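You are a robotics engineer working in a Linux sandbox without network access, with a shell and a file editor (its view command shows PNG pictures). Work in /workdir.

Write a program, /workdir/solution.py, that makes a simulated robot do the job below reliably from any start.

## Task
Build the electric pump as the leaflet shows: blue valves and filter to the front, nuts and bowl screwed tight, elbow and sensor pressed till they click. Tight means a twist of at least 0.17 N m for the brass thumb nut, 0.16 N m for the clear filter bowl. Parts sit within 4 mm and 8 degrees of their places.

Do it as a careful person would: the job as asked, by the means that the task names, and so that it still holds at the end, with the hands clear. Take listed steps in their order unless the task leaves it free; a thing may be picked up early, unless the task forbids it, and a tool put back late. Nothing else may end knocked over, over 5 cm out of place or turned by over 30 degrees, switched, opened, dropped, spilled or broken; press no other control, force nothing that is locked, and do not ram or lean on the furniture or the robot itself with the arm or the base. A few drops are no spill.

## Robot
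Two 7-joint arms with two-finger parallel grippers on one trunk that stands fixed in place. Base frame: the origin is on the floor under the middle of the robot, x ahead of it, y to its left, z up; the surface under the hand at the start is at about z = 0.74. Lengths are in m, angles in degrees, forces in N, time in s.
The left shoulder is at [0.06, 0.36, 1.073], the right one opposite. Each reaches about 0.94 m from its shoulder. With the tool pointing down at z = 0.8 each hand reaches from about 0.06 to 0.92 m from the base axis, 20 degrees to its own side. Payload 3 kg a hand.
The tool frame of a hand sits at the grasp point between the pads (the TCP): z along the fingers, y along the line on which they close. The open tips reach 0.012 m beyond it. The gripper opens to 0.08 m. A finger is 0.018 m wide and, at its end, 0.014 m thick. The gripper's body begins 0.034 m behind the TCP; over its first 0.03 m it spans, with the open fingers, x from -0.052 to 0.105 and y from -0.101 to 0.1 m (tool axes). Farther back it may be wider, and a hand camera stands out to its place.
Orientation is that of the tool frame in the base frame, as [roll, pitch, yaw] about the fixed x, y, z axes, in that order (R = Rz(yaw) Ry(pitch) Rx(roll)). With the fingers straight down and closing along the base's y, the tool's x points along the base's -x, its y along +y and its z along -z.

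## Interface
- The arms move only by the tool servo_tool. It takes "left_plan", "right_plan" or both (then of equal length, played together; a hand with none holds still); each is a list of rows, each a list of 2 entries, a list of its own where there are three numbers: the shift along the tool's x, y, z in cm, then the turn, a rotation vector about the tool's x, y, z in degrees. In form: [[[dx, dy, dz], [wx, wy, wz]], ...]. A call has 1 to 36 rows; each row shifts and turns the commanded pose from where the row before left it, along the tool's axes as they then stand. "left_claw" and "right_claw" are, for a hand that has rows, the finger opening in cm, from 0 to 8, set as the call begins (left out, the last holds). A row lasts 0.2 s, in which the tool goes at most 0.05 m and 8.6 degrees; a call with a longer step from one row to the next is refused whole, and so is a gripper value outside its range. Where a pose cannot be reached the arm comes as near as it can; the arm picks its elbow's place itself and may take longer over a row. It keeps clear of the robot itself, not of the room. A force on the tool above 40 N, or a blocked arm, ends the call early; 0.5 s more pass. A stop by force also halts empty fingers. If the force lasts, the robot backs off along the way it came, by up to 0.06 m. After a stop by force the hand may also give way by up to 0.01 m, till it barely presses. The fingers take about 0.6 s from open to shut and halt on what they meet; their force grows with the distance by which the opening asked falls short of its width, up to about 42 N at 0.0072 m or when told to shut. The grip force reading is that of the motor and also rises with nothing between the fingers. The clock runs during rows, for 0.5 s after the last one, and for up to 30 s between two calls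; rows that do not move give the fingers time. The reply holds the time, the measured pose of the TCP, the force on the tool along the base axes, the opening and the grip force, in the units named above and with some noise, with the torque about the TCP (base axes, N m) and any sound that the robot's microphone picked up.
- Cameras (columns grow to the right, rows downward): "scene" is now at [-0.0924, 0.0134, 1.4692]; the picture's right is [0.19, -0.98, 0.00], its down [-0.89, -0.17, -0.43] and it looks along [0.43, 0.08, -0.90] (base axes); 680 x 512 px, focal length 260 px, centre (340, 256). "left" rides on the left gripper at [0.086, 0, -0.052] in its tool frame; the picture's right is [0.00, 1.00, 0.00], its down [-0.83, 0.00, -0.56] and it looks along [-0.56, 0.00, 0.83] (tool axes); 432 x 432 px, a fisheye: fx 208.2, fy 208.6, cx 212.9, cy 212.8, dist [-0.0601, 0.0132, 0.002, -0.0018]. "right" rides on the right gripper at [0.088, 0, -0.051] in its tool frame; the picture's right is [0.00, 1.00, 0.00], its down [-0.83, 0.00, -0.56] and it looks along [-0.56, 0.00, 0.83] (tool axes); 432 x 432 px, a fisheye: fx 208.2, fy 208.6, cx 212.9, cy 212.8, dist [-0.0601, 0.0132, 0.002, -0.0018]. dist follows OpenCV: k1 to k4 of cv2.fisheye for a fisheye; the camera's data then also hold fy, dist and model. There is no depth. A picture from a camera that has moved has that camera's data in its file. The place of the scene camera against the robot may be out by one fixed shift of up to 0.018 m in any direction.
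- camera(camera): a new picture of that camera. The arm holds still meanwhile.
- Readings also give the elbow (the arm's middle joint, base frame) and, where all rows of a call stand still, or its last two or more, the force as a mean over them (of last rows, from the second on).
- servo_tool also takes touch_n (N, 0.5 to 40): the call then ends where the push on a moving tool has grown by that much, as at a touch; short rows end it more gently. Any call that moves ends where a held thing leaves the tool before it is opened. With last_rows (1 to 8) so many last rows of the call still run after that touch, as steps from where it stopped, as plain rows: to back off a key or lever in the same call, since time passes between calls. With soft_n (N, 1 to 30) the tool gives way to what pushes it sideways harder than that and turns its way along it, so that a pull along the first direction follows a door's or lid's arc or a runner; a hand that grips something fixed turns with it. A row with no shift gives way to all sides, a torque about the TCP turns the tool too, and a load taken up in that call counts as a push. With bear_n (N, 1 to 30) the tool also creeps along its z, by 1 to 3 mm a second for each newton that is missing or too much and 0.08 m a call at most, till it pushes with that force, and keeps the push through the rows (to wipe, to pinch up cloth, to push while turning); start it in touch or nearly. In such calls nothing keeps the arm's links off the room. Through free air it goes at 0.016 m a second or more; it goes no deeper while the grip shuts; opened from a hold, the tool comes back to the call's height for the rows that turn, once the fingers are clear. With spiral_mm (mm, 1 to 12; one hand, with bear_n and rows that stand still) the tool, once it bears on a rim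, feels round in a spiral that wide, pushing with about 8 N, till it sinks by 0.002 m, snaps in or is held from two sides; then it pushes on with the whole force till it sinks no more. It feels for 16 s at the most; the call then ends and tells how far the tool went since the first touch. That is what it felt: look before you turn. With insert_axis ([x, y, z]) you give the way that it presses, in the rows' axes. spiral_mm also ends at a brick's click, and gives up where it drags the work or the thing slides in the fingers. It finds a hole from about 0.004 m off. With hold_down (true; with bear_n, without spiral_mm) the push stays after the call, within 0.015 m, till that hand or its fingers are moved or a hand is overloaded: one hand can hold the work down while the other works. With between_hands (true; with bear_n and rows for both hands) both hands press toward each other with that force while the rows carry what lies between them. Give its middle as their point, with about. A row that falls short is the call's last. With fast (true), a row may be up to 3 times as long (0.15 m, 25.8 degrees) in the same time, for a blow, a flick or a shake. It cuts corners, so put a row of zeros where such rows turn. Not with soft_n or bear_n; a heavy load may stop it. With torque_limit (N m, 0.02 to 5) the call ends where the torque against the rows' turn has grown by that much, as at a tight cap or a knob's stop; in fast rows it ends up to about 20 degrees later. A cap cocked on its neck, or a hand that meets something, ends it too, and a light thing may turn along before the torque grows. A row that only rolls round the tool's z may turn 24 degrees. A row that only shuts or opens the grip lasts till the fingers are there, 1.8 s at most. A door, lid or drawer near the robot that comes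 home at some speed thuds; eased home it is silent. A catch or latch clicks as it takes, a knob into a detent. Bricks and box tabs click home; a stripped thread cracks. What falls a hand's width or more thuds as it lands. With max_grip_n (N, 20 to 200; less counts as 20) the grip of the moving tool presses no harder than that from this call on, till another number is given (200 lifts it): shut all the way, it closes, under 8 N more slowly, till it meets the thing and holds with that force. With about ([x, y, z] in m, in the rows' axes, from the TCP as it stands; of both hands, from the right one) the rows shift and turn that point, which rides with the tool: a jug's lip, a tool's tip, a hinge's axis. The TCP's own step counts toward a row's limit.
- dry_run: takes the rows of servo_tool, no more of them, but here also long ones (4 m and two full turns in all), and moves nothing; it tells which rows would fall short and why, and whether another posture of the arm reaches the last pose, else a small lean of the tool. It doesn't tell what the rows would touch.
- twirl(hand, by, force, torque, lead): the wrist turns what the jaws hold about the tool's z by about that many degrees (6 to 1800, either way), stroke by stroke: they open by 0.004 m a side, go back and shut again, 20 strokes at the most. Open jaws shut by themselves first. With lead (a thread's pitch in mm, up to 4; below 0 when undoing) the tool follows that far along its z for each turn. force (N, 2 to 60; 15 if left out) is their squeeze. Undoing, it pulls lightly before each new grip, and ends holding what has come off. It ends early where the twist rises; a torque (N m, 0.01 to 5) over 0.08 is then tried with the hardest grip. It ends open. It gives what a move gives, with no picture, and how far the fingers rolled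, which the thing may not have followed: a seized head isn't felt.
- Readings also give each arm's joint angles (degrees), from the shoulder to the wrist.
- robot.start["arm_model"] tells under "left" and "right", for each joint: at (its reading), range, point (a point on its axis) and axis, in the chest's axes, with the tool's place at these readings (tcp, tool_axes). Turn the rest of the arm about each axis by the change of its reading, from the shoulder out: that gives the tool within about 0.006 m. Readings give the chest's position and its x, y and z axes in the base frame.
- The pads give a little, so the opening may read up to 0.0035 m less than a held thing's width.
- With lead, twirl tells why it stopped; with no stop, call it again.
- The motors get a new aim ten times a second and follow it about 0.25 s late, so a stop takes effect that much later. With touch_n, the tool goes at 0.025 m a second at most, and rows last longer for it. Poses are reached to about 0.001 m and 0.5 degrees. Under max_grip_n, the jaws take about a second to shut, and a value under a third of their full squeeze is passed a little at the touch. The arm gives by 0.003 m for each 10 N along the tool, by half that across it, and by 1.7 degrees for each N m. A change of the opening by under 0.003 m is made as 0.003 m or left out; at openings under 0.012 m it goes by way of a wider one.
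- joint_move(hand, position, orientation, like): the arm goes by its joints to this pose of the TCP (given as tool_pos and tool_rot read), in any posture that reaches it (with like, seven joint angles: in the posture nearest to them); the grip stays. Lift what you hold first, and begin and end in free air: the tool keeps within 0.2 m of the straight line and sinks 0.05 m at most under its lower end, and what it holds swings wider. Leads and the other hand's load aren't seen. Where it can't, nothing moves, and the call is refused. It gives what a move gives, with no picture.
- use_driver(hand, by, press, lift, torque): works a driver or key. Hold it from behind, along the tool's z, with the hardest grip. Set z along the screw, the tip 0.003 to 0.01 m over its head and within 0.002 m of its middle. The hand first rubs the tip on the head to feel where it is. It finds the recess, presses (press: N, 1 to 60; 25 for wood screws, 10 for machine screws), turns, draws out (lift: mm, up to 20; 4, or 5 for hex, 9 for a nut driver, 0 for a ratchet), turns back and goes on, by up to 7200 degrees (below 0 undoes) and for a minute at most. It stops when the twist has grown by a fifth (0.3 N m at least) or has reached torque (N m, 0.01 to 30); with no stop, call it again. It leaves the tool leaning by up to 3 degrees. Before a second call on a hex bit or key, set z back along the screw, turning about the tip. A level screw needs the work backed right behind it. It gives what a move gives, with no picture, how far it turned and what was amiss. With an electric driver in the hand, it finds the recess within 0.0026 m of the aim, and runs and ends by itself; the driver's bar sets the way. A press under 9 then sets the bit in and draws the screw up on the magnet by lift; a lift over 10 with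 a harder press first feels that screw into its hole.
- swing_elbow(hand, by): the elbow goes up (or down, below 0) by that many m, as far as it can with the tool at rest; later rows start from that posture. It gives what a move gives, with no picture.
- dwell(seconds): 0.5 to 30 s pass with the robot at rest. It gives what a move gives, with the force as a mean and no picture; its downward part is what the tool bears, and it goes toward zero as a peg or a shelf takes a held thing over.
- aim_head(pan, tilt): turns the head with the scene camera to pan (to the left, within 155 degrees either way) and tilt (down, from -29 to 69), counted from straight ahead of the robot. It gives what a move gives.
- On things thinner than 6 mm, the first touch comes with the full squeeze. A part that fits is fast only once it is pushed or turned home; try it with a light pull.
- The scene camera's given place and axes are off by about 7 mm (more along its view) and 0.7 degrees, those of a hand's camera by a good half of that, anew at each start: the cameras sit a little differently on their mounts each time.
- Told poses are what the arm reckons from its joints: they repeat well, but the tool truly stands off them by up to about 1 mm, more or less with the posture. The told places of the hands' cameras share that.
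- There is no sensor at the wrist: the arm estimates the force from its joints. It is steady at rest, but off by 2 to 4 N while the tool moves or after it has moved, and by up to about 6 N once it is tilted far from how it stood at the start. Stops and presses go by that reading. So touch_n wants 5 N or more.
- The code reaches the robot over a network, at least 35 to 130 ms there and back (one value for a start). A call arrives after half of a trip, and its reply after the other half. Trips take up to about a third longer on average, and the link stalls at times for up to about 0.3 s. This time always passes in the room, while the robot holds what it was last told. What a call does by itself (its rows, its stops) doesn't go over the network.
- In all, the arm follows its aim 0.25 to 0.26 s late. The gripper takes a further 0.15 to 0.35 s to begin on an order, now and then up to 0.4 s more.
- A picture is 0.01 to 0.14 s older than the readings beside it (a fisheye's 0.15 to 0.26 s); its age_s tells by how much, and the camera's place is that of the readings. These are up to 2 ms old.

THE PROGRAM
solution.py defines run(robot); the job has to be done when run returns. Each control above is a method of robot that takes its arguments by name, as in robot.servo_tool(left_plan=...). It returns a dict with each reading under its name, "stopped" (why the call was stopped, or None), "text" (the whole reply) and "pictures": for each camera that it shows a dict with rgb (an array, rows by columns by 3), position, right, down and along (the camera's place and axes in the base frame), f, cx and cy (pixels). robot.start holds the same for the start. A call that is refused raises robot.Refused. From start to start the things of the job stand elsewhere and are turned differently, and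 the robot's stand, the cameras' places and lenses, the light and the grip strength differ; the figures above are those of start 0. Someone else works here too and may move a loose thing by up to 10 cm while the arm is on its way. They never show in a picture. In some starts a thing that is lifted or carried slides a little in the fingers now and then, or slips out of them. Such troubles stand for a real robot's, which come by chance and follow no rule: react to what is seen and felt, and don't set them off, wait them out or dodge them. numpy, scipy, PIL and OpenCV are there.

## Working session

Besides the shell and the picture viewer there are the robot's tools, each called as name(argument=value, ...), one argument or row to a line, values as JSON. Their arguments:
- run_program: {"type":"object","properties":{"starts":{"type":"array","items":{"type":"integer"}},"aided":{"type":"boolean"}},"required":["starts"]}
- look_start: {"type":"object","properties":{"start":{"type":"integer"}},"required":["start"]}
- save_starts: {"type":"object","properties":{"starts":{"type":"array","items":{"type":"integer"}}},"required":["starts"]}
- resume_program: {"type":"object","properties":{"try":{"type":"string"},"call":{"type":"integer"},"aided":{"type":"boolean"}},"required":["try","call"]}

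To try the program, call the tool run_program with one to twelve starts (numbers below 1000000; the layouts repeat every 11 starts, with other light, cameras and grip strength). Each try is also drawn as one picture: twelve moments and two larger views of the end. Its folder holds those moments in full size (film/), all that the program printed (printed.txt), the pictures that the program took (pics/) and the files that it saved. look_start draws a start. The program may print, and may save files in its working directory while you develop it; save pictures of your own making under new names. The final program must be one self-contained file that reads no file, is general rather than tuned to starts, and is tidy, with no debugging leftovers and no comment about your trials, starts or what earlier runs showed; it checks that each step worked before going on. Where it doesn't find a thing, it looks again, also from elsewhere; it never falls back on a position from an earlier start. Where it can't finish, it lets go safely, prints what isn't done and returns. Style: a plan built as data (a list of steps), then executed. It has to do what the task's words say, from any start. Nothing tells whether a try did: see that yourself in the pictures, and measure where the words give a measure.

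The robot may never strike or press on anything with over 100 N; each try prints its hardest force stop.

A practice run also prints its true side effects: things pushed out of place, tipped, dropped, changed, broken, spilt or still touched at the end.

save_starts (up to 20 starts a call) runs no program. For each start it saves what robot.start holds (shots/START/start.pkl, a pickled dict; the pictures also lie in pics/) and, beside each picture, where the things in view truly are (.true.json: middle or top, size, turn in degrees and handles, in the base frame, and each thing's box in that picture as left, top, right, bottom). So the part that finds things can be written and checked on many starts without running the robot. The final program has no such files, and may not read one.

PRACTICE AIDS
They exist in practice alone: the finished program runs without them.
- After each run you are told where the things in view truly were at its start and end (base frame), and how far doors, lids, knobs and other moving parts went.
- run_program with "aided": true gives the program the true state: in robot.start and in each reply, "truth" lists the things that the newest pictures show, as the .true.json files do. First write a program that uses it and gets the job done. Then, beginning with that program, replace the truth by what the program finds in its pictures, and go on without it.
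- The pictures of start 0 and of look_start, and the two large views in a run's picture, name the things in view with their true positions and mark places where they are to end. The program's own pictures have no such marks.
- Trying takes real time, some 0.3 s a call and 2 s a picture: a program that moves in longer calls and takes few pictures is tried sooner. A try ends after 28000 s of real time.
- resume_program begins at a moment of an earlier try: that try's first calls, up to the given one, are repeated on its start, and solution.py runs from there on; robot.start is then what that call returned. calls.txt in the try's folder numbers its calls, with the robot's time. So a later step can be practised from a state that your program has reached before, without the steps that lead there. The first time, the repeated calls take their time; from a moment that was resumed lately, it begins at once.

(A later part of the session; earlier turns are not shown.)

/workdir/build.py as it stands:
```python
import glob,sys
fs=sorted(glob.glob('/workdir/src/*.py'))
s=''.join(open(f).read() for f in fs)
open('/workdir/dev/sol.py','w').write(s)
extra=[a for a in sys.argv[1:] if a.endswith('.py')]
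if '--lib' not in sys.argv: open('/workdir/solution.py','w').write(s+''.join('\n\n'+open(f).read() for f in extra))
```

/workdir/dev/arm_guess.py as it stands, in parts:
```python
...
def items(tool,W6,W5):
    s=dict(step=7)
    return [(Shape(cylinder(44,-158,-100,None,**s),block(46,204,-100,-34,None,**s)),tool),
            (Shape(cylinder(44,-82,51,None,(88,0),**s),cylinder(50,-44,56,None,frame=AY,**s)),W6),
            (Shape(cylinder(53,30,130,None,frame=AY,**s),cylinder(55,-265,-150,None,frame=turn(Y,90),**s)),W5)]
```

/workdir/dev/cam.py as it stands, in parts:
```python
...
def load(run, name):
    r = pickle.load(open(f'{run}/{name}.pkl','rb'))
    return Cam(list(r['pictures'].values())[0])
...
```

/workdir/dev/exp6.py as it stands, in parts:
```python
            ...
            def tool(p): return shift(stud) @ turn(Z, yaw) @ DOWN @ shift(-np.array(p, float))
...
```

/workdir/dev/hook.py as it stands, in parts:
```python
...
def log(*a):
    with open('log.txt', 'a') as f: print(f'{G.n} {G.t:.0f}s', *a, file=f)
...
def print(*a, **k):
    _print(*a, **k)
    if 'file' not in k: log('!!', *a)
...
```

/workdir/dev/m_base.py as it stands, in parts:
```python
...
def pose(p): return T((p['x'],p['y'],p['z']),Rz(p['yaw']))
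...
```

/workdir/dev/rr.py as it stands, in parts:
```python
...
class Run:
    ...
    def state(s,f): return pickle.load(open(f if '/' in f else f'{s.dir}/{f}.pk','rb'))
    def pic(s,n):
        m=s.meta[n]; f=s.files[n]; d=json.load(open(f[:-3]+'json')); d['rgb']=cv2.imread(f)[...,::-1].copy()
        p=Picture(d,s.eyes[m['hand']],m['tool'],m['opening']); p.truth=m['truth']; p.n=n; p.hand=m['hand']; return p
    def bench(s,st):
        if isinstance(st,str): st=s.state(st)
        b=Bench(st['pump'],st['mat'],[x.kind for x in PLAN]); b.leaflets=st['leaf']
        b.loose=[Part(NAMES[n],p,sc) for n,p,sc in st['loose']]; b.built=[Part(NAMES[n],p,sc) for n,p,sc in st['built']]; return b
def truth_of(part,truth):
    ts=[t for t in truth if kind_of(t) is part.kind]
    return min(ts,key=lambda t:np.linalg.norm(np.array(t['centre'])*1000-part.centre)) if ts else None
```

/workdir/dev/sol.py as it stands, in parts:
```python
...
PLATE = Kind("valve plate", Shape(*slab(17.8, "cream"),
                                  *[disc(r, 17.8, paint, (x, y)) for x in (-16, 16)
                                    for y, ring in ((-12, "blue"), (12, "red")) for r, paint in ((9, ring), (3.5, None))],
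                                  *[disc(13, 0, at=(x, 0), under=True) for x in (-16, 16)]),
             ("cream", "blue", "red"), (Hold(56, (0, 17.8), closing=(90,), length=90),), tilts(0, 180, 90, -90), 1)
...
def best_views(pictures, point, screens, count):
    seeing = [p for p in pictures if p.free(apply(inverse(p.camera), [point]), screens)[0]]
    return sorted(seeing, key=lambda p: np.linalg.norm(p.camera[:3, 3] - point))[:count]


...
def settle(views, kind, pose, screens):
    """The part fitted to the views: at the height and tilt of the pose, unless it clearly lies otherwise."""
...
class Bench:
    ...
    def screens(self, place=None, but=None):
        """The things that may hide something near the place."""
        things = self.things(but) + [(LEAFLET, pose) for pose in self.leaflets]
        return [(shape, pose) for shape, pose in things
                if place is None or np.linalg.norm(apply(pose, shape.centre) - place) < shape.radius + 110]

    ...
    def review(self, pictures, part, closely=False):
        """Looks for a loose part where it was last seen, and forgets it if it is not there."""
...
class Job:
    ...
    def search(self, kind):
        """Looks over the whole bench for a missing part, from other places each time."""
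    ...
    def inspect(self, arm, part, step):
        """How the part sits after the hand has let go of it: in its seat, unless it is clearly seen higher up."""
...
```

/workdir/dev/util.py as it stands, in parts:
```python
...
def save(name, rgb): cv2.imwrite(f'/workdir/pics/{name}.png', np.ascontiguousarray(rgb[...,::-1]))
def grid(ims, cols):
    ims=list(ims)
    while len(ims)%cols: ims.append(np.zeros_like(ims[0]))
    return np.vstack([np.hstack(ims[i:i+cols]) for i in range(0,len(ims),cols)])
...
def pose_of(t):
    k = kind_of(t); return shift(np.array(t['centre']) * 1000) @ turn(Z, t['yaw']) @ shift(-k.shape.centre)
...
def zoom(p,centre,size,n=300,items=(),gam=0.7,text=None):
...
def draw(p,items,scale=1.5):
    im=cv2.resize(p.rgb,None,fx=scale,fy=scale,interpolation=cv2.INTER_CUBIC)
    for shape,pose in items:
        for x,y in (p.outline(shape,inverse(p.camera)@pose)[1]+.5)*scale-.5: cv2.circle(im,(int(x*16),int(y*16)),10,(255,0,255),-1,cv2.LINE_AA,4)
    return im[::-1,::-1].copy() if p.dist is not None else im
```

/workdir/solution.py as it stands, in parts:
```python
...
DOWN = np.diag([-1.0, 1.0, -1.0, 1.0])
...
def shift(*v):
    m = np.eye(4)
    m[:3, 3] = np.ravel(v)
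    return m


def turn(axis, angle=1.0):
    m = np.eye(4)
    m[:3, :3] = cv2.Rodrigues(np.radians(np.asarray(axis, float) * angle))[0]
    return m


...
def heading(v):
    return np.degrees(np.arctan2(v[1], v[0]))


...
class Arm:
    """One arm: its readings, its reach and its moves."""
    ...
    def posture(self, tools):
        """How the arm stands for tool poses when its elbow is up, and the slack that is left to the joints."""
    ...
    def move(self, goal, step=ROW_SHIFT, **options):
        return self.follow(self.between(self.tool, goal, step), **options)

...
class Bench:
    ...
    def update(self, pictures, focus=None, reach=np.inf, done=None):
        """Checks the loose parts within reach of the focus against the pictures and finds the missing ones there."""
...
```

```bash
cd /workdir; cat src/d_room.py; sed -n '60,110p' runs/021_start436/log.txt | sed 's/out of reach, approached as far as the arm can//' | cut -c1-190
```

```text
# ---------------------------------------------------------------- room for the hands

def loft(step, *sections):
    """Points on the skin of a body that runs through rectangles (z, x0, x1, y0, y1)."""
    def through(a, b):
        return np.linspace(a, b, int(np.ceil((b - a) / step)) + 1)

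    sections, points = np.array(sections, float), []
    levels = through(sections[0, 0], sections[-1, 0])
    for z in levels:
        x0, x1, y0, y1 = (np.interp(z, sections[:, 0], column) for column in sections.T[1:])
        points += [(x, y, z) for x in through(x0, x1) for y in through(y0, y1)
                   if z in levels[[0, -1]] or x in (x0, x1) or y in (y0, y1)]
    return np.array(points)


def tube(radius, a, b):
    """Points on the skin of a cylinder between two points."""
    way = np.subtract(b, a)
    skin = cylinder(radius, 0, np.linalg.norm(way), None, step=10, lines="bt")
    return apply(shift(a) @ swing(Z, way), np.vstack([skin.skin[:, :3], skin.edges[:, :3]]))


FINGER_TIP, PAD_MIDDLE, PAD_HALF, WIDEST = 12.2, 3, 8.5, 80
FINGER = loft(3, (-34, -10.5, 10.5, 6, 25), (-21, -10, 10, 4, 24.5), (-5, -9, 9, 0, 14.3), (FINGER_TIP, -9, 9, 0, 14))
PALM = np.vstack([loft(5, (-105, -23, 23, -104, 104), (-72, -21, 21, -104, 104), (-61, -19, 19, -102, 102),
                       (-38, -18, 18, -101, 101), (-34, -16, 16, -100, 100)),
                  loft(5, (-105, -32, 32, -65, 65), (-80, -30, 30, -45, 45), (-72, -25, 25, -45, 45)),
                  loft(8, (-142, -24, 24, 40, 95), (-105, -24, 24, 40, 95)),
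                  loft(5, (-88, -53, -22, -17.5, 17.5), (-44.5, -53, -22, -17.5, 17.5)),
                  loft(5, (-105, 32, 109, -15, 15), (-80, 32, 109, -15, 15), (-73, 58, 108, -15, 15),
                       (-59, 76, 107, -15, 15), (-50, 88, 104, -15, 15))])
WRIST = np.vstack([tube(46, (88, 0, -82), (88, 0, 106)), tube(50, (0, -48, 0), (0, 124, 0))])
SLEEVE = np.vstack([tube(40, (0, 84, 0), (-220, 50, 0)), tube(56, (-150, 0, 0), (-400, 0, 0))])


def fingers(opening):
    return np.vstack([(FINGER + (0, opening / 2, 0)) * (1, side, 1) for side in (1, -1)])


def hand(*openings):
    return np.vstack([PALM] + [fingers(min(opening, WIDEST)) for opening in openings])


def outposts(opening):
    """A few outer points of the hand, for a quick first test."""
    tips = [(x, side * (opening / 2 + y), z) for x in (-9, 9) for y in (0, 14) for z in (-6, FINGER_TIP) for side in (1, -1)]
    palm = [(x, y, z) for x, z in ((-16, -34), (16, -34), (-19, -61), (19, -61)) for y in range(-100, 101, 40)]
    return np.array(tips + palm + [(x, y, z) for x, z in ((-53, -44.5), (-42, -44.5), (106, -50)) for y in (-17, 17)], float)


# The table's front edge, the walls and the place of the other kit, in the pump's frame.
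TABLE_FRONT, BACK_WALL = -195, 252
FURNITURE = Shape(block(1400, 40, -STAND_HEIGHT, 900, None, (0, BACK_WALL + 20), step=500),
                  block(40, 600, -STAND_HEIGHT, 900, None, (-615, 0), step=500),
                  block(200, 600, -STAND_HEIGHT, 30, None, (660, 100), step=500))


class Terrain:
    """A height map of the bench.  What is clear of it stays clear on the way straight up."""

    CORNER, SIZE = np.array([-620, -260]), np.array([1320, 540])
    MARGINS = (1, 2, 3, 5, 8, 14)

    def __init__(self, pump, things):
        self.frame = shift(*-self.CORNER, pump[2, 3]) @ inverse(pump)
        self.table = pump[2, 3] - STAND_HEIGHT
        tops = []
        for shape, pose in [(FURNITURE, pump)] + things:
            for solid in shape.solids:
                corners = apply(self.frame @ pose, solid.corners)
                tops.append((corners[:, 2].max(), corners[:, :2]))
        heights = np.full(self.SIZE[::-1], self.table, np.float32)
        heights[:TABLE_FRONT - self.CORNER[1]] -= 30
        for top, outline in sorted(tops, key=lambda t: t[0]):
            cv2.fillConvexPoly(heights, cv2.convexHull(np.rint(outline * 16).astype(np.int32)), float(top), shift=4)
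        self.maps = {0: heights}
        for margin in range(1, self.MARGINS[-1] + 1):
            heights = cv2.dilate(heights, cv2.getStructuringElement(cv2.MORPH_CROSS if margin % 2 else cv2.MORPH_RECT, (3, 3)))
            if margin in self.MARGINS:
                self.maps[margin] = heights

    def cell(self, points):
        cell = np.clip(points[..., :2] + 0.5, 0, self.SIZE - 1).astype(int)
        return cell[..., 1], cell[..., 0]

    def over(self, points, margin):
        """How high points in the map's frame are above all that lies within the margin of them."""
        return points[..., 2] - self.maps[margin][self.cell(points)]

    def height(self, points, margin=0):
        """The height of the map at the points."""
        return self.maps[margin][self.cell(apply(self.frame, points))]

    def level_radius(self, points):
        """How far round the points the map stays at one height."""
        level = cv2.morphologyEx(self.maps[0], cv2.MORPH_GRADIENT, np.ones((3, 3))) < 1
        return cv2.distanceTransform(np.uint8(level), cv2.DIST_L2, 3)[self.cell(apply(self.frame, points))]

    def room(self, points, pose=np.eye(4)):
        """The widest margin that all the points keep."""
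        points = apply(self.frame @ pose, points)
        for margin in self.MARGINS[::-1]:
            points = points[self.over(points, margin) < margin]
            if not len(points):
                return margin
        return 0

    def keeps(self, margin, points, pose=np.eye(4)):
        """Which of the points keep the margin."""
        return self.over(apply(self.frame @ pose, points), margin) >= margin

    def hits(self, points, pose):
        return self.over(apply(self.frame @ pose, points), 0).min() < -1

    def may_fit(self, points, poses):
        poses = (self.frame @ poses).astype(np.float32)
        points = points.astype(np.float32) @ poses[:, :3, :3].transpose(0, 2, 1) + poses[:, None, :3, 3]
        return self.over(points, 1).min(1) >= 1
190 487s     servo  z 890.1 w 55.5 [1.5 0.  1.9] TOUCH  
190 487s   in 0.0
195 492s   inspect 0.93 [-0.2 -0.5  0. ] -90 e[ 0.1 -0.3 -0.4] tilt 0/0 yaw -0
195 492s == left red valve cpu 185
195 492s take red valve [ 224. -119.] left c4 0 0 (-16, 12, 36.7)
199 504s   saw red valve 0.82 moved 2 e[ 1.  -0.7 -0.5] tilt 0/0
206 519s   held w10.6 before e[ 0.1 -0.3 -1.5] tilt 0/1 after e[ 0.1 -0.3 -1.5] tilt 0/1
209 524s     servo  z 899.0 w 10.6 [ 0.2 -3.3  0.5] TOUCH  
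209 524s   in -0.9
214 529s   inspect 0.66 [0.6 1.4 0. ] -89 e[ 0.9  0.6 -0.3] tilt 0/0
214 529s == right red valve cpu 191
214 529s take red valve [ 316. -108.] left c4 0 0 (16, 12, 36.7)
215 534s     servo  z 878.4 w 30.8 [-0.5 -0.3  0.6]    left hand  row 8 (row 8: joint 1 at its end (1 is at the shoulder); short by 0.02
216 535s     swing {'by': np.float64(0.23375718607351906)} z 878.6 w 30.8 [ 1.4 -0.8 -0.9]    left hand  row 1
217 536s     servo  z 878.6 w 30.8 [ 2.2 -0.8 -1. ]    left hand  row 2 (row 2: joint 1 at its end (1 is at the shoulder); short by 0.04
218 537s     swing {'by': np.float64(0.22606990237983018)} z 878.3 w 30.8 [ 1.2 -2.4 -0.4]    left hand  row 1
219 538s     servo  z 877.3 w 30.8 [ 0.7 -1.6  0.2]    left hand  row 2 (row 2: joint 1 at its end (1 is at the shoulder); short by 0.03
220 539s     swing {'by': np.float64(0.2235965981603133)} z 877.7 w 30.8 [ 0.7 -1.6  0.3]    left hand  row 1
221 540s     servo  z 876.3 w 30.8 [ 0.6 -1.6 -0.7]    left hand  row 2 (row 2: joint 1 at its end (1 is at the shoulder); short by 0.03
222 541s     swing {'by': np.float64(0.22504887367396623)} z 876.3 w 30.8 [ 0.6 -1.5 -0.7]    left hand  row 1
223 542s     servo  z 867.1 w 30.8 [ 3.1 -2.   0.7]    left hand  row 2 (row 2: joint 1 at its end (1 is at the shoulder); short by 0.01
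224 543s     swing {'by': np.float64(0.23457669595263222)} z 867.1 w 30.8 [ 2.9 -2.   0.7]    left hand  row 1
227 546s     swing {'by': np.float64(0.3112292651132393)} z 838.9 w 30.8 [ 3.  -1.1  1. ]    left hand  row 1
228 547s     servo  z 838.9 w 30.8 [ 3.  -1.1  1. ]    left hand  row 2 (row 2: joint 1, 2 at its end (1 is at the shoulder); short by 0
228 547s !! right red valve: the hand did not arrive: the arm fell short
228 547s take red valve [ 316. -108.] left c4 0 0 (16, 12, 36.7)
229 551s     swing {'by': np.float64(0.31120873167765034)} z 838.7 w 30.8 [ 1.9 -1.   0.5]    left hand  row 1
232 556s     swing {'by': np.float64(0.24122628625330594)} z 840.1 w 26.8 [ 0.4 -2.8  0.1]    left hand  row 1
233 557s     servo  z 839.8 w 26.8 [ 0.6 -1.6  0.3]    left hand  row 2 (row 2: joint 1, 2 at its end (1 is at the shoulder); short by 0
233 557s !! right red valve: the hand did not arrive: the arm fell short
233 557s take red valve [ 316. -108.] left c4 0 0 (16, 12, 36.7)
234 561s     swing {'by': np.float64(0.27903646586306036)} z 839.9 w 26.8 [ 0.5 -1.   1. ]    left hand  row 1
235 563s     servo  z 839.9 w 30.8 [ 1.2 -3.1 -0.8]    left hand  row 5 (row 5: joint 1, 7 at its end (1 is at the shoulder); short by 0
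236 564s     swing {'by': np.float64(0.1736951579709646)} z 840.0 w 30.8 [ 1.5 -2.5 -1.2]    left hand  row 1
237 565s     servo  z 839.9 w 30.8 [ 0.5 -1.5 -1.1]    left hand  row 2 (row 2: joint 1, 7 at its end (1 is at the shoulder); short by 0
238 566s     swing {'by': np.float64(0.1734031782823713)} z 840.0 w 30.8 [ 0.4 -1.4 -1.2]    left hand  row 1
239 567s     servo  z 841.2 w 30.8 [ 0.5 -1.6 -1.3]    left hand  row 2 (row 2: joint 1, 7 at its end (1 is at the shoulder); short by 0
240 568s     swing {'by': np.float64(0.1729738084595765)} z 841.2 w 30.8 [ 0.5 -1.6 -1.3]    left hand  row 1
241 569s     servo  z 841.2 w 30.8 [ 1.6 -0.8 -1.6]    left hand  row 2 (row 2: joint 1, 7 at its end (1 is at the shoulder); short by 0
242 570s     swing {'by': np.float64(0.17403094726522886)} z 841.2 w 30.8 [ 1.6 -0.8 -1.6]    left hand  row 1
243 571s     servo  z 841.3 w 30.8 [ 1.7 -1.4 -2.2]    left hand  row 2 (row 2: joint 1, 7 at its end (1 is at the shoulder); short by 0
244 572s     swing {'by': np.float64(0.17403615406180484)} z 841.3 w 30.8 [ 1.7 -1.5 -2.2]    left hand  row 1
245 573s     servo  z 841.0 w 30.8 [ 0.8 -1.1 -1.6]    left hand  row 2 (row 2: joint 1, 7 at its end (1 is at the shoulder); short by 0
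246 574s     swing {'by': np.float64(0.17788068060945442)} z 841.1 w 30.8 [ 0.8 -1.2 -1.6]    left hand  row 1
247 575s     servo  z 841.1 w 30.8 [ 0.5 -2.  -1.7]    left hand  row 2 (row 2: joint 1, 7 at its end (1 is at the shoulder); short by 0
247 575s !! right red valve: the hand did not arrive: the arm fell short
247 575s take red valve [ 316. -108.] left c4 0 0 (16, 12, 36.7)
248 579s     swing {'by': np.float64(0.17894205975546948)} z 841.0 w 30.8 [ 0.5 -2.  -1.7]    left hand  row 1
249 581s     servo  z 841.1 w 30.8 [ 2.  -2.4 -1.3]    left hand  row 7 (row 7: joint 1, 2 at its end (1 is at the shoulder); short by 0
250 582s     swing {'by': np.float64(0.2966910009978185)} z 841.0 w 30.8 [ 1.2 -2.5 -1.5]    left hand  row 1
253 590s     swing {'by': np.float64(0.23759097607345417)} z 841.3 w 30.8 [ 2.9 -1.7  0.2]    left hand  row 1
```

```bash
cd /workdir; for s in 429 434 438 439; do echo == $s; grep -B2 "out of reach" runs/021_start$s/log.txt | sed 's/out of reach, approached as far as the arm can//' | cut -c1-170 | head -14; done
```

```text
== 429
628 2007s !! elbow in the rear port: the fingers missed the elbow
628 2007s SEARCH elbow
657 2076s     swing {'by': np.float64(0.12145644259615142)} z 1148.6 w 25.1 [0.3 0.  0.4]    right hand  row 1
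--
687 2174s !! elbow in the rear port: the elbow lies otherwise than it seemed
687 2174s take elbow [374. -91.] right c20 31 60 to [206.   2.]
689 2192s     swing {'by': np.float64(0.1295384380109101)} z 1150.2 w 49.3 [-0.4  0.9  0.3]    right hand  row 1
== 434
269 694s == left blue valve cpu 238
269 694s take blue valve [ 168. -103.] left c4 0 0 (-16, -12, 36.7)
271 707s     swing {'by': np.float64(0.11160997705744148)} z 1152.3 w 16.4 [-0.8  0.7  2.7]    left hand  row 1
--
309 774s == pump head, filter socket to the front cpu 253
309 774s take pump head [-441.  -73.] left c2 0 0 (0, 0, 42.8)
312 783s     swing {'by': np.float64(0.06666718794088274)} z 828.9 w 74.4 [-0.8  1.4  2.7]    left hand  row 1
314 785s   saw pump head 0.72 moved 2 e[ 0.3 -0.1  1.6] tilt 1/0 yaw 0
320 796s     swing {'by': np.float64(0.07684534505668808)} z 786.8 w 55.8 [-1.4  1.1  0.5]    left hand  row 1
--
345 849s     servo  z 757.5 w 23.6 [-0.7 -1.6  2.1] TOUCH  
347 853s take thumb nut [  64. -116.] left c5 0 0 (-42, 0, 69.5)
349 860s     swing {'by': np.float64(0.11658892832667266)} z 1149.8 w 60.8 [-1.9 -0.8  1.4]    left hand  row 1
--
== 438
113 304s     servo {'bear_n': 10, 'spiral_mm': 4} z 865.8 w 55.3 [0.3 3.9 9.2]   
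113 304s   in 4.4
117 309s     swing {'by': np.float64(0.06744210699944915)} z 917.1 w 60.5 [0.8 1.1 0.7]    left hand  row 1
--
119 311s == diaphragm on the housing cpu 119
119 311s take diaphragm [  28. -116.] left c9 0 0 (0, 0, 19.8)
122 318s     swing {'by': np.float64(0.08369699823038058)} z 823.1 w 74.5 [0.4 0.8 0.1]    left hand  row 1
124 320s   saw diaphragm 0.83 moved 2 e[ 0.2 -0.4  1.5] tilt 0/0 yaw -0
130 332s     swing {'by': np.float64(0.09123961805524322)} z 776.7 w 55.3 [ 0.4 -0.1  0.8]    left hand  row 1
132 338s   held w55.3 before e[ 0.1 -0.4  1. ] tilt 0/0 yaw -0 after e[ 0.1 -0.4  1. ] tilt 0/0 yaw -0
135 347s   in 4.6
139 352s     swing {'by': np.float64(0.09353822309911652)} z 929.8 w 60.5 [-0.2  0.7  1.6]    left hand  row 1
--
141 354s == left piston cpu 122
== 439
184 463s == left red valve cpu 135
184 463s take red valve [ 318. -101.] left c4 0 0 (-16, 12, 36.7)
186 474s     swing {'by': np.float64(0.11684058811258433)} z 1149.8 w 27.4 [ 0.9 -1.6 -1. ]    left hand  row 1
```

View /workdir/runs/021_start437/film.png

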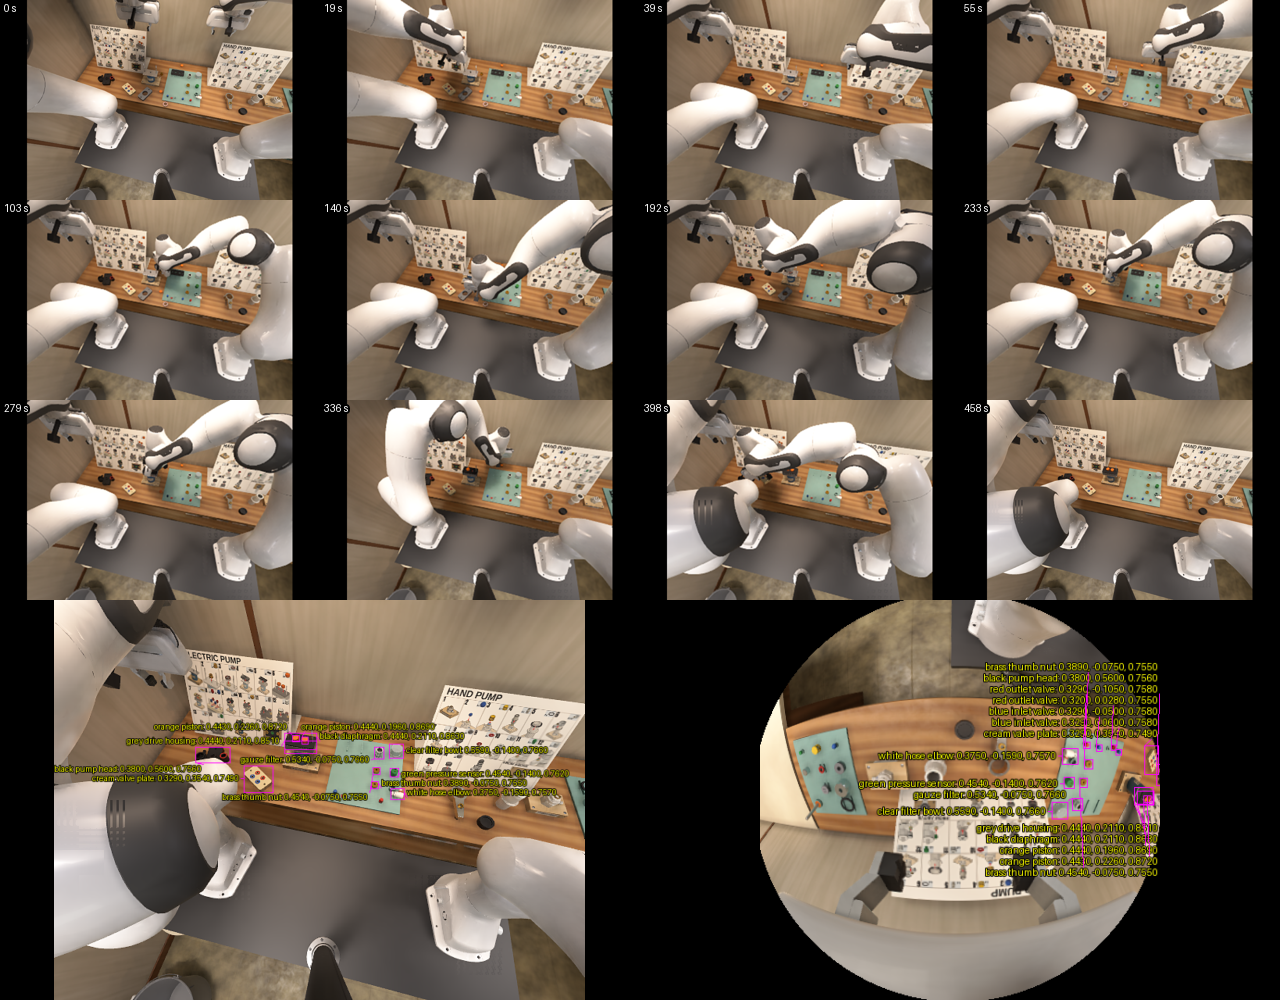

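```bash
cd /workdir; python3 -c "
import pickle,glob
f=glob.glob('shots/*/start.pkl')[0]; s=pickle.load(open(f,'rb')); m=s['arm_model']['left']
for k,v in m.items(): print(k,v)
print(s['arm_model']['right']['range'], s['arm_model']['right']['at']); print([k for k in s])"
```

```text
at [31.65, -14.55, 9.6, 133.38, 2.76, 61.01, 39.57]
range [[-164.0, 164.0], [-99.0, 99.0], [-164.0, 164.0], [6.0, 174.0], [-164.0, 164.0], [-33.0, 179.0], [-209.0, 119.0]]
point [[0.06, 0.36, 0.0], [0.06, 0.36, 0.0], [-0.0076, 0.4017, 0.3059], [0.0522, 0.3486, 0.3263], [0.3392, 0.106, 0.2123], [0.3392, 0.106, 0.2123], [0.407, 0.0499, 0.1052]]
axis [[0.0, 0.0, -1.0], [0.5247, 0.8513, 0.0], [0.2139, -0.1318, -0.9679], [0.6547, 0.7547, 0.0419], [-0.6738, 0.5577, 0.4847], [0.6375, 0.7705, -0.0003], [0.0002, 0.0002, 1.0]]
slides [False, False, False, False, False, False, False]
tcp [0.407, 0.0498, 0.0052]
tool_axes [[-1.0, 0.0006, 0.0002], [0.0006, 1.0, -0.0002], [-0.0002, -0.0002, -1.0]]
[[-164.0, 164.0], [-99.0, 99.0], [-164.0, 164.0], [6.0, 174.0], [-164.0, 164.0], [-33.0, 179.0], [-209.0, 119.0]] [1.61, -36.34, 4.78, 142.55, 2.92, 73.69, 4.66]
['stopped', 'text', 't', 'left_tool_pos', 'left_tool_rot', 'left_wrist_force', 'left_wrist_torque', 'left_width', 'left_gripper_force', 'left_joint angles', 'left_elbow', 'right_tool_pos', 'right_tool_rot', 'right_wrist_force', 'right_wrist_torque', 'right_width', 'right_gripper_force', 'right_joint angles', 'right_elbow', 'chest position', 'chest axes', 'head pan, tilt', 'pictures', 'arm_model']
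```

```bash
cd /workdir; cat > dev/exp1.py <<'EOF'
def run(robot):
    np.set_printoptions(precision=0, suppress=True, linewidth=200)
    arms = {n: Arm(robot, n) for n in ("left", "right")}
    last = {}
    old = Arm.read
    def read(self, reply):
        last.update(reply); return old(self, reply)
    Arm.read = read
    def show(a, tag):
        p = a.posture(a.tool)
        print(tag, a.tool[:3, 3], np.array(last[a.name + "_joint angles"]), 'sag %.0f' % (p.elbow[2] - a.elbow[2]), 'tw %.0f' % p.twist, 'sl %.0f' % p.slack, last.get('stopped') or '', [str(v)[:90] for k, v in last.items() if 'reach' in k] or '')
        for k in [k for k in last if 'reach' in k]: del last[k]
    L, R = arms["left"], arms["right"]
    def go(a, x, y, z, yaw=0):
        a.move(shift(x, y, z) @ turn(Z, yaw) @ DOWN); show(a, a.name[0])
    def jm(a, goal):
        like = [-heading(goal[:3, 3] - a.shoulder), 0, 0, 110, 0, 70, -45]
        try:
            r = a.read(robot.joint_move(hand=a.name, position=(goal[:3, 3] / 1000).tolist(), orientation=Rotation.from_matrix(goal[:3, :3]).as_euler("xyz", degrees=True).tolist(), like=like)); show(a, 'JM t%.0f' % r['t'])
        except robot.Refused as e: print('refused', e)
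    go(R, 330, -480, 1380); go(L, 330, 480, 1380)
    for p in [(330, 355, 960, 60), (330, 440, 960, 90), (450, 430, 1070, 30)]: go(R, *p)
    go(R, 330, -480, 1380)
    for p in [(330, 355, 960, 0), (400, 100, 960, -60), (330, -100, 960, -90), (450, 210, 1000, 20), (330, -100, 960, -90), (450, 210, 1000, -90), (330, 355, 960, 90), (480, -156, 960, -90), (330, 480, 1380, 0)]: go(L, *p)
    jm(L, L.tool)
    for p in [(594, 160, 1000, 0), (480, -156, 960, -90), (594, 160, 1000, 0), (480, -156, 960, -90), (594, 160, 1000, 0)]: go(L, *p)
    jm(L, L.tool)
    jm(L, shift(330, 480, 1380) @ DOWN)
EOF
python3 build.py dev/exp1.py; tail -3 solution.py
```

```text
    for p in [(594, 160, 1000, 0), (480, -156, 960, -90), (594, 160, 1000, 0), (480, -156, 960, -90), (594, 160, 1000, 0)]: go(L, *p)
    jm(L, L.tool)
    jm(L, shift(330, 480, 1380) @ DOWN)
```

run_program(
  starts=[437],
  aided=true,
)

```text
start 437: the program ran to its end; ended at 77 s after 23 calls; force stops 0; side effects: none; picture: runs/022_start437/film.png
truly, at the start (base frame, m): brass drive hub middle [0.528, 0.146, 0.748], turned 28.0 degrees; steel bearing middle [0.266, 0.064, 0.745], turned 116.0 degrees; grey drive housing middle [0.315, 0.224, 0.75], turned -28.0 degrees; black diaphragm middle [0.559, 0.02, 0.758], turned -90.0 degrees; orange piston middle [0.652, -0.003, 0.747], turned -6.0 degrees; orange piston middle [0.36, 0.117, 0.747], turned 97.0 degrees; cream valve plate middle [0.329, 0.355, 0.749], turned -124.0 degrees; blue inlet valve middle [0.329, 0.06, 0.758], turned -90.0 degrees; blue inlet valve middle [0.329, -0.05, 0.758], turned -90.0 degrees; red outlet valve middle [0.32, 0.028, 0.755], turned -179.0 degrees; red outlet valve middle [0.329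, -0.105, 0.758], turned -90.0 degrees; black pump head middle [0.38, 0.56, 0.756], turned -166.0 degrees; gauze filter middle [0.534, -0.075, 0.766], turned -90.0 degrees; brass thumb nut middle [0.389, -0.075, 0.755], turned -90.0 degrees; brass thumb nut middle [0.454, -0.075, 0.755], turned -90.0 degrees; clear filter bowl middle [0.559, -0.14, 0.766], turned -90.0 degrees
truly, at the end (base frame, m): brass drive hub middle [0.528, 0.146, 0.748], turned 28.0 degrees; steel bearing middle [0.266, 0.064, 0.745], turned 116.0 degrees; grey drive housing middle [0.315, 0.224, 0.75], turned -28.0 degrees; black diaphragm middle [0.559, 0.02, 0.758], turned -90.0 degrees; orange piston middle [0.652, -0.003, 0.747], turned -6.0 degrees; orange piston middle [0.36, 0.117, 0.747], turned 97.0 degrees; cream valve plate middle [0.329, 0.355, 0.749], turned -124.0 degrees; blue inlet valve middle [0.329, 0.06, 0.758], turned -90.0 degrees; blue inlet valve middle [0.329, -0.05, 0.758], turned -90.0 degrees; red outlet valve middle [0.32, 0.028, 0.755], turned -179.0 degrees; red outlet valve middle [0.329, -0.105, 0.758], turned -90.0 degrees; black pump head middle [0.38, 0.56, 0.756], turned -166.0 degrees; gauze filter middle [0.534, -0.075, 0.766], turned -90.0 degrees; brass thumb nut middle [0.389, -0.075, 0.755], turned -90.0 degrees; brass thumb nut middle [0.454, -0.075, 0.755], turned -90.0 degrees; clear filter bowl middle [0.559, -0.14, 0.766], turned -90.0 degrees
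r [ 330. -479. 1379.] [  2. -39. -13. 107.  -8. 111. -12.] sag 5 tw 24 sl 55  
l [ 330.  480. 1380.] [ -2. -38. -12. 106.  -7. 111. -14.] sag 4 tw -24 sl 55  
r [332. 353. 960.] [ 49.  52.  34.  63. -27.  72.  21.] sag 14 tw -9 sl 33  
r [329. 395. 959.] [ 62.  70.  31.  27. -29.  87.   2.] sag 6 tw 4 sl -4  ['row 2 (row 2: the arm is stretched; short by 0.003 m and 1.0 degrees)']
r [330. 394. 960.] [ 62.  68.  29.  29. -26.  86.   2.] sag 9 tw 3 sl -3  ['row 1 (row 1: the arm is stretched; short by 0.027 m and 7.0 degrees)']
r [ 333. -480. 1379.] [  0. -38. -13. 106.  -8. 111. -13.] sag 5 tw 24 sl 55  
l [328. 356. 960.] [ 31. -52. -37. 174. -34.  57.  26.] sag 36 tw 1 sl -55  
l [399. 100. 960.] [ 78. -14. -42. 149. -14.  43. -12.] sag 5 tw -22 sl 32  
l [ 331. -100.  961.] [ 95.   7. -36. 129.   6.  46. -35.] sag 1 tw -30 sl 35  
l [450. 211. 999.] [ 62. -22. -42. 148. -18.  51.  55.] sag 11 tw 41 sl 39  
l [ 330. -101.  960.] [ 97.   8. -38. 129.   7.  45. -35.] sag 1 tw -30 sl 35  
l [ 451.  209. 1001.] [ 73. -26. -52. 147. -26.  53. -49.] sag 20 tw -69 sl 39  
l [330. 355. 959.] [ 28. -50. -34. 174. -32.  55. 114.] sag 29 tw 91 sl -56  
l [ 482. -155.  959.] [ 79.  31. -33.  98.  20.  57. -51.] sag 11 tw -39 sl 45  
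l [ 329.  478. 1382.] [ 48. -51. -29. 104. -26. 121.  14.] sag 49 tw -24 sl 54  
JM t55 [ 328.  478. 1382.] [-23. -37.  -1. 106.  -0. 111. -23.] sag 0 tw -24 sl 54  
l [596. 163. 998.] [-13.  10.  35. 119.  -8.  53.  26.] sag 2 tw 21 sl 43  
l [ 480. -156.  961.] [ 12.  36.  47.  97. -30.  60. -22.] sag 24 tw -39 sl 45  
l [ 594.  160. 1000.] [-12.  10.  34. 119.  -7.  53.  25.] sag 2 tw 20 sl 42  
l [ 480. -156.  958.] [ 12.  36.  47.  97. -30.  61. -21.] sag 24 tw -39 sl 46  
l [ 594.  161. 1000.] [-12.  10.  34. 119.  -7.  53.  25.] sag 1 tw 20 sl 42  
JM t74 [ 594.  161. 1000.] [ 72.  14. -54. 119.  13.  54.  11.] sag 5 tw 21 sl 43  
JM t77 [ 330.  480. 1380.] [-23. -37.  -1. 106.  -0. 110. -24.] sag 0 tw -24 sl 54
```

```bash
cd /workdir; export OMP_NUM_THREADS=1 OPENBLAS_NUM_THREADS=1; awk '$1>=150 && $1<=185' runs/021_start433/log.txt | cut -c1-170; cat dev/util.py | head -50; cat > dev/t_433.py <<'EOF'
from rr import *
r=Run('021_start433'); st=r.state('s0158_review'); b=r.bench(st); part=b.loose[st['part']]; pics=[r.pic(n) for n in st['pics']]
print(part.centre, [ (t['name'],t['centre'],t['yaw']) for t in pics[-1].truth if 'plate' in t['name']])
old=part.pose.copy(); b.review(pics,part,True); print(part.centre,part.score)
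ims=[]
for p in pics:
    im=draw(p,[(part.kind.shape,old)],(0,255,255)) if False else None
import inspect; print(inspect.signature(draw), inspect.signature(zoom), inspect.signature(grid), inspect.signature(save))
EOF
cd dev; python3 t_433.py
```

```text
153 384s   inspect 0.92 [ 0.6 -1.2  0. ] -89 e[ 0.7  0.2 -0.3] tilt 0/0
153 384s == valve plate, blue rings to the front cpu 142
153 384s take valve plate [-100.  -17.] left c14 30 30 (0, 0, 25)
158 398s   saw valve plate 0.52 moved 1 e[  7.9 -29.3  -0.3] tilt 0/0 yaw -0
165 412s   held w55.8 before e[  0.7 -30.3  -0.6] tilt 0/0 yaw -0 after e[  0.7 -30.3  -0.6] tilt 0/0 yaw -0
168 417s     servo  z 933.8 w 55.8 [-2.   0.9 -2. ] TOUCH  
169 434s     servo {'bear_n': 10, 'spiral_mm': 4} z 933.8 w 55.8 [0.7 3.4 6.4]   
169 434s   in 43.6
174 440s   inspect 0.15 [ 2.   0.  16.5] -89 e[  1.1 -31.6 -19.8] tilt 0/42 yaw 3
180 449s == left red valve cpu 152
180 449s take red valve [ 205. -115.] left c4 0 0 (-16, 12, 36.7)
184 466s   saw red valve 0.85 moved 1 e[ 0.9 -0.2 -0.4] tilt 0/0
import pickle, numpy as np, cv2, glob, json
from sol import *
def save(name, rgb): cv2.imwrite(f'/workdir/pics/{name}.png', np.ascontiguousarray(rgb[...,::-1]))
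def grid(ims, cols):
    ims=list(ims)
    while len(ims)%cols: ims.append(np.zeros_like(ims[0]))
    return np.vstack([np.hstack(ims[i:i+cols]) for i in range(0,len(ims),cols)])
EYES={}
def eye_of(run,h):
    k=(run.rstrip('/').split('start')[-1],h)
    if k not in EYES:
        EYES[k]=Eye()
        try: EYES[k].fix,EYES[k].cast=pickle.load(open(f'/workdir/dev/cal/{k[0]}.pk','rb'))[h]
        except (OSError,KeyError): pass
    return EYES[k]
def loadpic(run,name):
    r=pickle.load(open(f'{run}/{name}.pkl','rb')); h,d=list(r['pictures'].items())[0]; st=r.get('state'); tool=None; op=0
    if st and h!='scene':
        tool=shift(np.array(st[h+'_tool_pos'])*1000); tool[:3,:3]=Rotation.from_euler('xyz',st[h+'_tool_rot'],degrees=True).as_matrix(); op=st[h+'_width']*1000
    p=Picture(d,eye_of(run,h),tool,op); p.hand=h; p.truth=r.get('truth'); p.name=name
    return p
np.set_printoptions(precision=2,suppress=True,linewidth=200)
KINDS = {'hub': HUB, 'bearing': BEARING, 'housing': HOUSING, 'diaphragm': DIAPHRAGM, 'piston': PISTON, 'plate': PLATE, 'blue': BLUE_VALVE, 'red': RED_VALVE,
         'head': HEAD, 'nut': NUT, 'gauze': FILTER, 'bowl': BOWL, 'elbow': ELBOW, 'sensor': SENSOR}
def kind_of(t): return next((k for n, k in KINDS.items() if n in t['name'].split()), None)
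def pose_of(t):
    k = kind_of(t); return shift(np.array(t['centre']) * 1000) @ turn(Z, t['yaw']) @ shift(-k.shape.centre)
STANDS={0:(494.1,160),7:(494.1,160),10:(494,160),2:(744,110),3:(694,110),5:(694,110),9:(694,110),4:(644.1,159.2),6:(594.1,160),8:(444,210),1:(744,210)}
def survey(s): return [loadpic(f'../runs/013_start{s}',n) for n in 'L0 L1 L2 L3 L4 L5 R0 R1 R2 R3 R4 R5'.split()]
def zoom(p,centre,size,n=300,items=(),gam=0.7,text=None):
    t=np.array(centre,float); c=p.camera[:3,3]; d=unit(t-c); a=np.cross(d,Z)
    if np.linalg.norm(a)<0.2: a=np.cross(d,X)
    a=unit(a); b=np.cross(d,a); i,j=np.meshgrid(*[(np.arange(n)-n/2+.5)*size/n]*2)
    im=cv2.remap(p.rgb,p.project(t+i[...,None]*a+j[...,None]*b).astype(np.float32),None,cv2.INTER_CUBIC)
    im=(255*(im/255.)**gam).astype(np.uint8)
    for k,(shape,pose) in enumerate(items):
        P=apply(pose,p.outline(shape,inverse(p.camera)@pose)[0])-c; P=P*(((t-c)@d)/(P@d))[:,None]+c-t
        for x,y in zip(P@a*n/size+n/2-.5,P@b*n/size+n/2-.5): cv2.circle(im,(int(x*16),int(y*16)),12,[(255,0,255),(0,255,255)][k%2],-1,cv2.LINE_AA,4)
    if text: cv2.putText(im,text,(2,12),0,0.42,(255,255,0),1,cv2.LINE_AA)
    return im
def draw(p,items,scale=1.5):
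    im=cv2.resize(p.rgb,None,fx=scale,fy=scale,interpolation=cv2.INTER_CUBIC)
    for shape,pose in items:
        for x,y in (p.outline(shape,inverse(p.camera)@pose)[1]+.5)*scale-.5: cv2.circle(im,(int(x*16),int(y*16)),10,(255,0,255),-1,cv2.LINE_AA,4)
    return im[::-1,::-1].copy() if p.dist is not None else im
[627.21 260.19 748.66] [('cream valve plate', [0.619, 0.29, 0.749], -74.0)]
[626.94 260.67 748.66] 0.5158176915142103
(p, items, scale=1.5) (p, centre, size, n=300, items=(), gam=0.7, text=None) (ims, cols) (name, rgb)
```

```bash
cd /workdir; export OMP_NUM_THREADS=1 OPENBLAS_NUM_THREADS=1; cat > dev/t_433.py <<'EOF'
from rr import *
r=Run('021_start433'); st=r.state('s0158_review'); b=r.bench(st); part=b.loose[st['part']]; pics=[r.pic(n) for n in st['pics']]
t=truth_of(part,pics[-1].truth); tp=pose_of(t); scr=b.screens(part.centre,part)
print('true score',settle(pics,PLATE,tp,scr).score, 'first truth', [(n,[x['centre'] for x in m['truth'] if 'plate' in x['name']]) for n,m in sorted(r.meta.items())[:18:3]])
ims=[zoom(p,part.centre,200,330,[(PLATE.shape,part.pose)]) for p in pics]
first=[r.pic(n) for n in sorted(r.meta)[:8]]
ims+=[zoom(p,part.centre,200,330,[(PLATE.shape,part.pose)]) for p in best_views(first,part.centre,scr,2)]
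save('a',grid(ims,4))
EOF
cd dev; python3 t_433.py
```

```text
true score 0.9593025269469699 first truth [(3, [[0.619, 0.29, 0.749]]), (9, [[0.619, 0.29, 0.749]]), (15, [[0.619, 0.29, 0.749]]), (22, [[0.619, 0.29, 0.749]]), (28, [[0.619, 0.29, 0.749]]), (34, [[0.619, 0.29, 0.749]])]
```

View /workdir/pics/a.png

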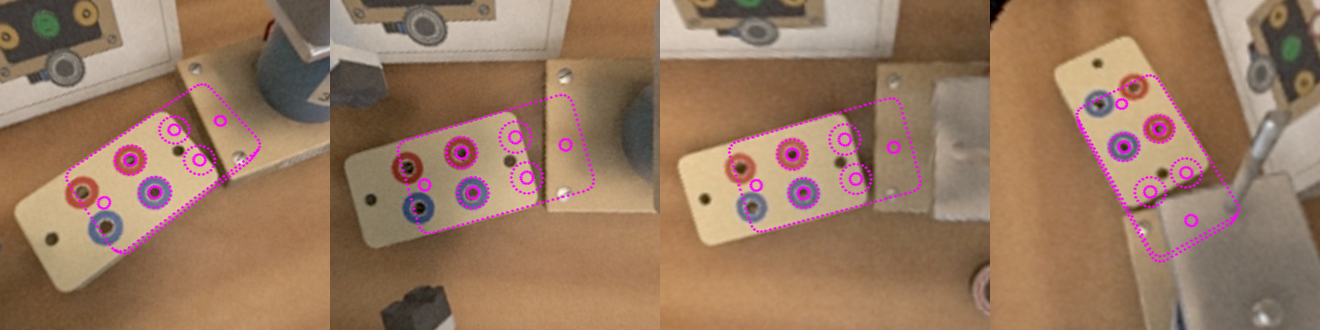

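```bash
cd /workdir; cat > dev/t_in.py <<'EOF'
import glob,re,collections
D=collections.defaultdict(list)
for f in sorted(glob.glob('/workdir/runs/0[12][19]_start*/log.txt')):
    s=f.split('start')[1][:3]; step=None; felt=''
    for l in open(f):
        m=re.search(r'take (\D+) \[',l)
        if m: step=m.group(1); felt=''
        if 'spiral_mm' in l: felt+='c' if 'two sides' in l else 'f'
        m=re.search(r's   in (\S+)',l)
        if m: D[step].append(f"{float(m.group(1)):.0f}{felt}"+(f'@{s}' if felt else ''))
for k,v in D.items(): print(k,' '.join(v))
EOF
python3 dev/t_in.py; for s in 429 432 437; do echo == $s; grep -B7 -A6 "sit right" runs/021_start$s/log.txt | cut -c1-150; done | head -90
```

```text
hub -0 0 0c@420 0c@421 -0c@422 0c@423 -0 -0c@425 0c@427 0 0 -0 -0c@431 -0 -0 1 0 0 -0 -0c@438 0
bearing 1 1 9cc@421 1 -1 1 1 1 0 1 1 2 3c@433 1 11 0c@436 2 -3 1
housing 0f@418 14 0f@421 14 14 1c@425 2c@427 15 -0c@429 14 8 3 4c@433 13 2f@435 14 4c@437 4f@438 7
diaphragm 5 5 1cc@421 6 3 2 3 5 6 4 1f@431 1f@432 2c@433 6 6 5 6 5 3
piston 0 1c@418 0 0c@419 2 0c@421 0c@422 2fcfccc@422 1c@422 1 0c@423 1 1 0 1 0 0 2c@429 -1f@429 -0 0 -0 0 0c@431 2c@432 5c@432 -0c@432 -0 -0 -0 -0 0c@435 0 -0 0c@436 2c@437 -1 -0 -0 -0 0f@439
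valve plate 0c@418 0 0c@421 0 1 0c@425 0 0c@428 2 1 -0 4cf@432 44f@433 0 2 0 1 1f@439
red valve -0c@418 -1c@418 0 -1 0 -0 -0 2 0 -2c@423 -0 -0 -1 -0 -0c@428 1c@428 -1c@429 -0c@429 -1c@430 -0c@430 -1 -1c@431 -0 -1 4cccfcc@433 -3ccc@433 -2 -2 -0 -1 -1 2f@435 2c@435 -1 1c@436 -0c@438 0 7cc@438 -0 0
blue valve -0 1 0 -0 -1 0 -1 -1 -0 -1c@425 -1c@425 -0c@428 -1 -1 3cc@429 -3 -1 -0c@430 0c@431 -1 -0 -0c@432 -1 -1 0 -1 0c@436 0c@436 2 -1c@438 -0 -1
pump head 2 0 0 0 0 0 2 -0f@430 0 2 2 0 0c@436 -0 1
thumb nut -1c@418 -1c@418 -0c@419 -0c@419 -0c@422 -1c@422 -0c@423 -1c@423 -1c@425 -0c@425 -1c@428 -1c@428 1c@429 -0c@429 -0c@430 -1c@430 -0f@431 -1c@431 0c@432 1c@432 -0c@434 -1c@434 -0c@435 -0c@435 -0c@436 -1c@436 2c@438 -1c@438 -0c@439 -0c@439
filter -0 3cc@418 3cc@418 -0c@419 0 -0 0 -0 2c@429 2 1 2 -0 2f@435 -0 2c@438 -0
bowl -1c@418 -1f@419 -1c@422 -1f@423 -0c@425 0c@428 -1f@429 -0c@430 -1f@431 2f@432 -0c@434 -0c@435 -1c@436 -1c@438 -1c@439
elbow 1c@418 -0f@419 2 1 -0f@425 -0c@428 1 2c@430 2c@431 2 2 2 2 1c@436 3f@438 -0
sensor 3c@418 4c@419 4cc@422 1c@423 4c@425 3c@428
== 429
112 297s take piston [267.  53.] left c5 0 0 (-16, 0, 20.6)
117 315s   saw piston 0.89 moved 1 e[ 0.3  0.7 -0.3] tilt 0/0
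124 330s   held w22.1 before e[-0.3  0.8 -1.1] tilt 0/0 after e[-0.3  0.8 -1.1] tilt 0/0
127 334s     servo  z 884.8 w 22.1 [1.3 0.3 1.3] TOUCH  
128 342s     servo {'bear_n': 10, 'spiral_mm': 4} z 882.7 w 21.8 [2.4 1.9 1.7] it sank and bears again, or is held from two sides  
128 342s   in 2.2
133 348s   inspect 0.80 [-1.7  0.4  3.5] -89 e[-0.2  0.8  0.8] tilt 12/14
133 348s !! left piston: the piston does not sit right
133 348s take piston [-16.  -2.] right c7 8 20 (-16, 0, 20.6)
138 369s   saw piston 0.98 moved 2 e[ 1.1 -0.2  0.8] tilt 12/14
145 382s   held w22.1 before e[-1.  -0.5 -0.7] tilt 0/5 after e[-1.  -0.5 -0.7] tilt 0/5
148 387s     servo  z 884.8 w 22.1 [0.3 1.9 0. ] TOUCH  
149 404s     servo {'bear_n': 10, 'spiral_mm': 4} z 881.5 w 22.1 [  8.7 -12.5  10.5]   
149 404s   in -1.2
--
250 618s == left blue valve cpu 159
250 618s take blue valve [ 261. -114.] left c4 0 0 (-16, -12, 36.7)
254 627s   saw blue valve 0.74 moved 1 e[ 1.   0.2 -0.8] tilt 0/0
261 643s   held w10.4 before e[ 0.5  0.5 -2.1] tilt 0/0 after e[ 0.5  0.5 -2.1] tilt 0/0
264 649s     servo  z 898.5 w 10.4 [ 0.3 -0.3  1.5] TOUCH  
264 649s   in -1.1
269 654s   inspect 0.57 [-2.  -2.   2.1] -90 e[-1.6 -0.5  1.5] tilt 6/0
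269 654s !! left blue valve: the blue valve does not sit right
269 654s take blue valve [-14. -14.] right c4 6 0 (-16, -12, 36.7)
274 673s   saw blue valve 0.54 moved 6 e[3.6 2.8 3.4] tilt 5/0
274 673s !! left blue valve: the blue valve lies otherwise than it seemed
274 673s take blue valve [-17.  -9.] left c4 5 0 (-16, -12, 36.7)
279 694s   saw blue valve 0.53 moved 2 e[2.4 1.1 2.9] tilt 8/0
286 708s   held w10.6 before e[2.3 1.3 1.9] tilt 0/10 after e[2.3 1.3 1.9] tilt 0/10
== 432
159 454s     swing {'by': np.float64(0.06294909681563127)} z 832.4 w 42.4 [ 0.9  0.6 -0.2]   
161 457s   saw piston 0.71 moved 2 e[ 2.  -1.1 -0.6] tilt 11/13
168 473s   held w22.5 before e[ 0.7  1.7 -0.8] tilt 0/2 after e[ 0.7  1.7 -0.8] tilt 0/2
171 477s     servo  z 886.2 w 22.5 [-1.3  0.7  2.1] TOUCH  
172 489s     servo {'bear_n': 10, 'spiral_mm': 4} z 883.7 w 22.3 [-2.3 -1.3  2.1] it sank and bears again, or is held from two sides  
172 489s   in 1.6
177 495s   inspect 0.70 [ 1.2 -1.5  4.5] -90 e[ 0.2 -1.4  2.3] tilt 0/21
177 495s !! left piston: the piston does not sit right
177 495s take piston [-15.   1.] left c5 0 0 (-16, 0, 20.6)
182 509s   saw piston 0.84 moved 3 e[1.5 0.6 3. ] tilt 8/21
189 520s   held w22.1 before e[0.9 0.7 1.8] tilt 0/14 after e[0.9 0.7 1.8] tilt 0/14
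192 524s     servo  z 887.4 w 22.1 [ 1.5 -0.3  0.1] TOUCH  
193 531s     servo {'bear_n': 10, 'spiral_mm': 4} z 887.1 w 21.8 [ 2.5 -0.7 -0.2] it sank and bears again, or is held from two sides  
193 531s   in 4.8
--
436 1488s == elbow in the rear port cpu 298
436 1488s take elbow [361. -54.] left c4 20 20 (0, 41, 57.3)
441 1509s   saw elbow 0.62 moved 1 e[0.5 0.5 0.1] tilt 0/0 yaw 2
448 1524s   held w21.0 before e[0.3 0.2 0.7] tilt 0/0 yaw 1 after e[0.3 0.2 0.7] tilt 0/0 yaw 1
451 1529s     servo  z 936.9 w 21.0 [1.9 1.1 1. ] TOUCH  
451 1529s   in 1.8
456 1534s   inspect 0.57 [0.3 1.2 4.5] -93 e[0.3 0.8 3.1] tilt 0/0 yaw -2
456 1534s !! elbow in the rear port: the elbow does not sit right
456 1534s take elbow [ 9. 41.] left c2 0 0 (0, 41, 57.3)
460 1540s   saw elbow 0.55 moved 2 e[0.5 0.2 0.7] tilt 0/0 yaw -1
467 1552s   held w21.0 before e[-0.1 -0.3  0.8] tilt 0/0 yaw -0 after e[-0.1 -0.3  0.8] tilt 0/0 yaw -0
470 1558s     servo  z 934.9 w 21.0 [1.4 1.7 0.8] TOUCH  
470 1558s   in 2.2
475 1563s   inspect 0.51 [0.8 1.1 2.3] -91 e[-0.2  0.7  0.9] tilt 1/0 yaw -1
== 437
```

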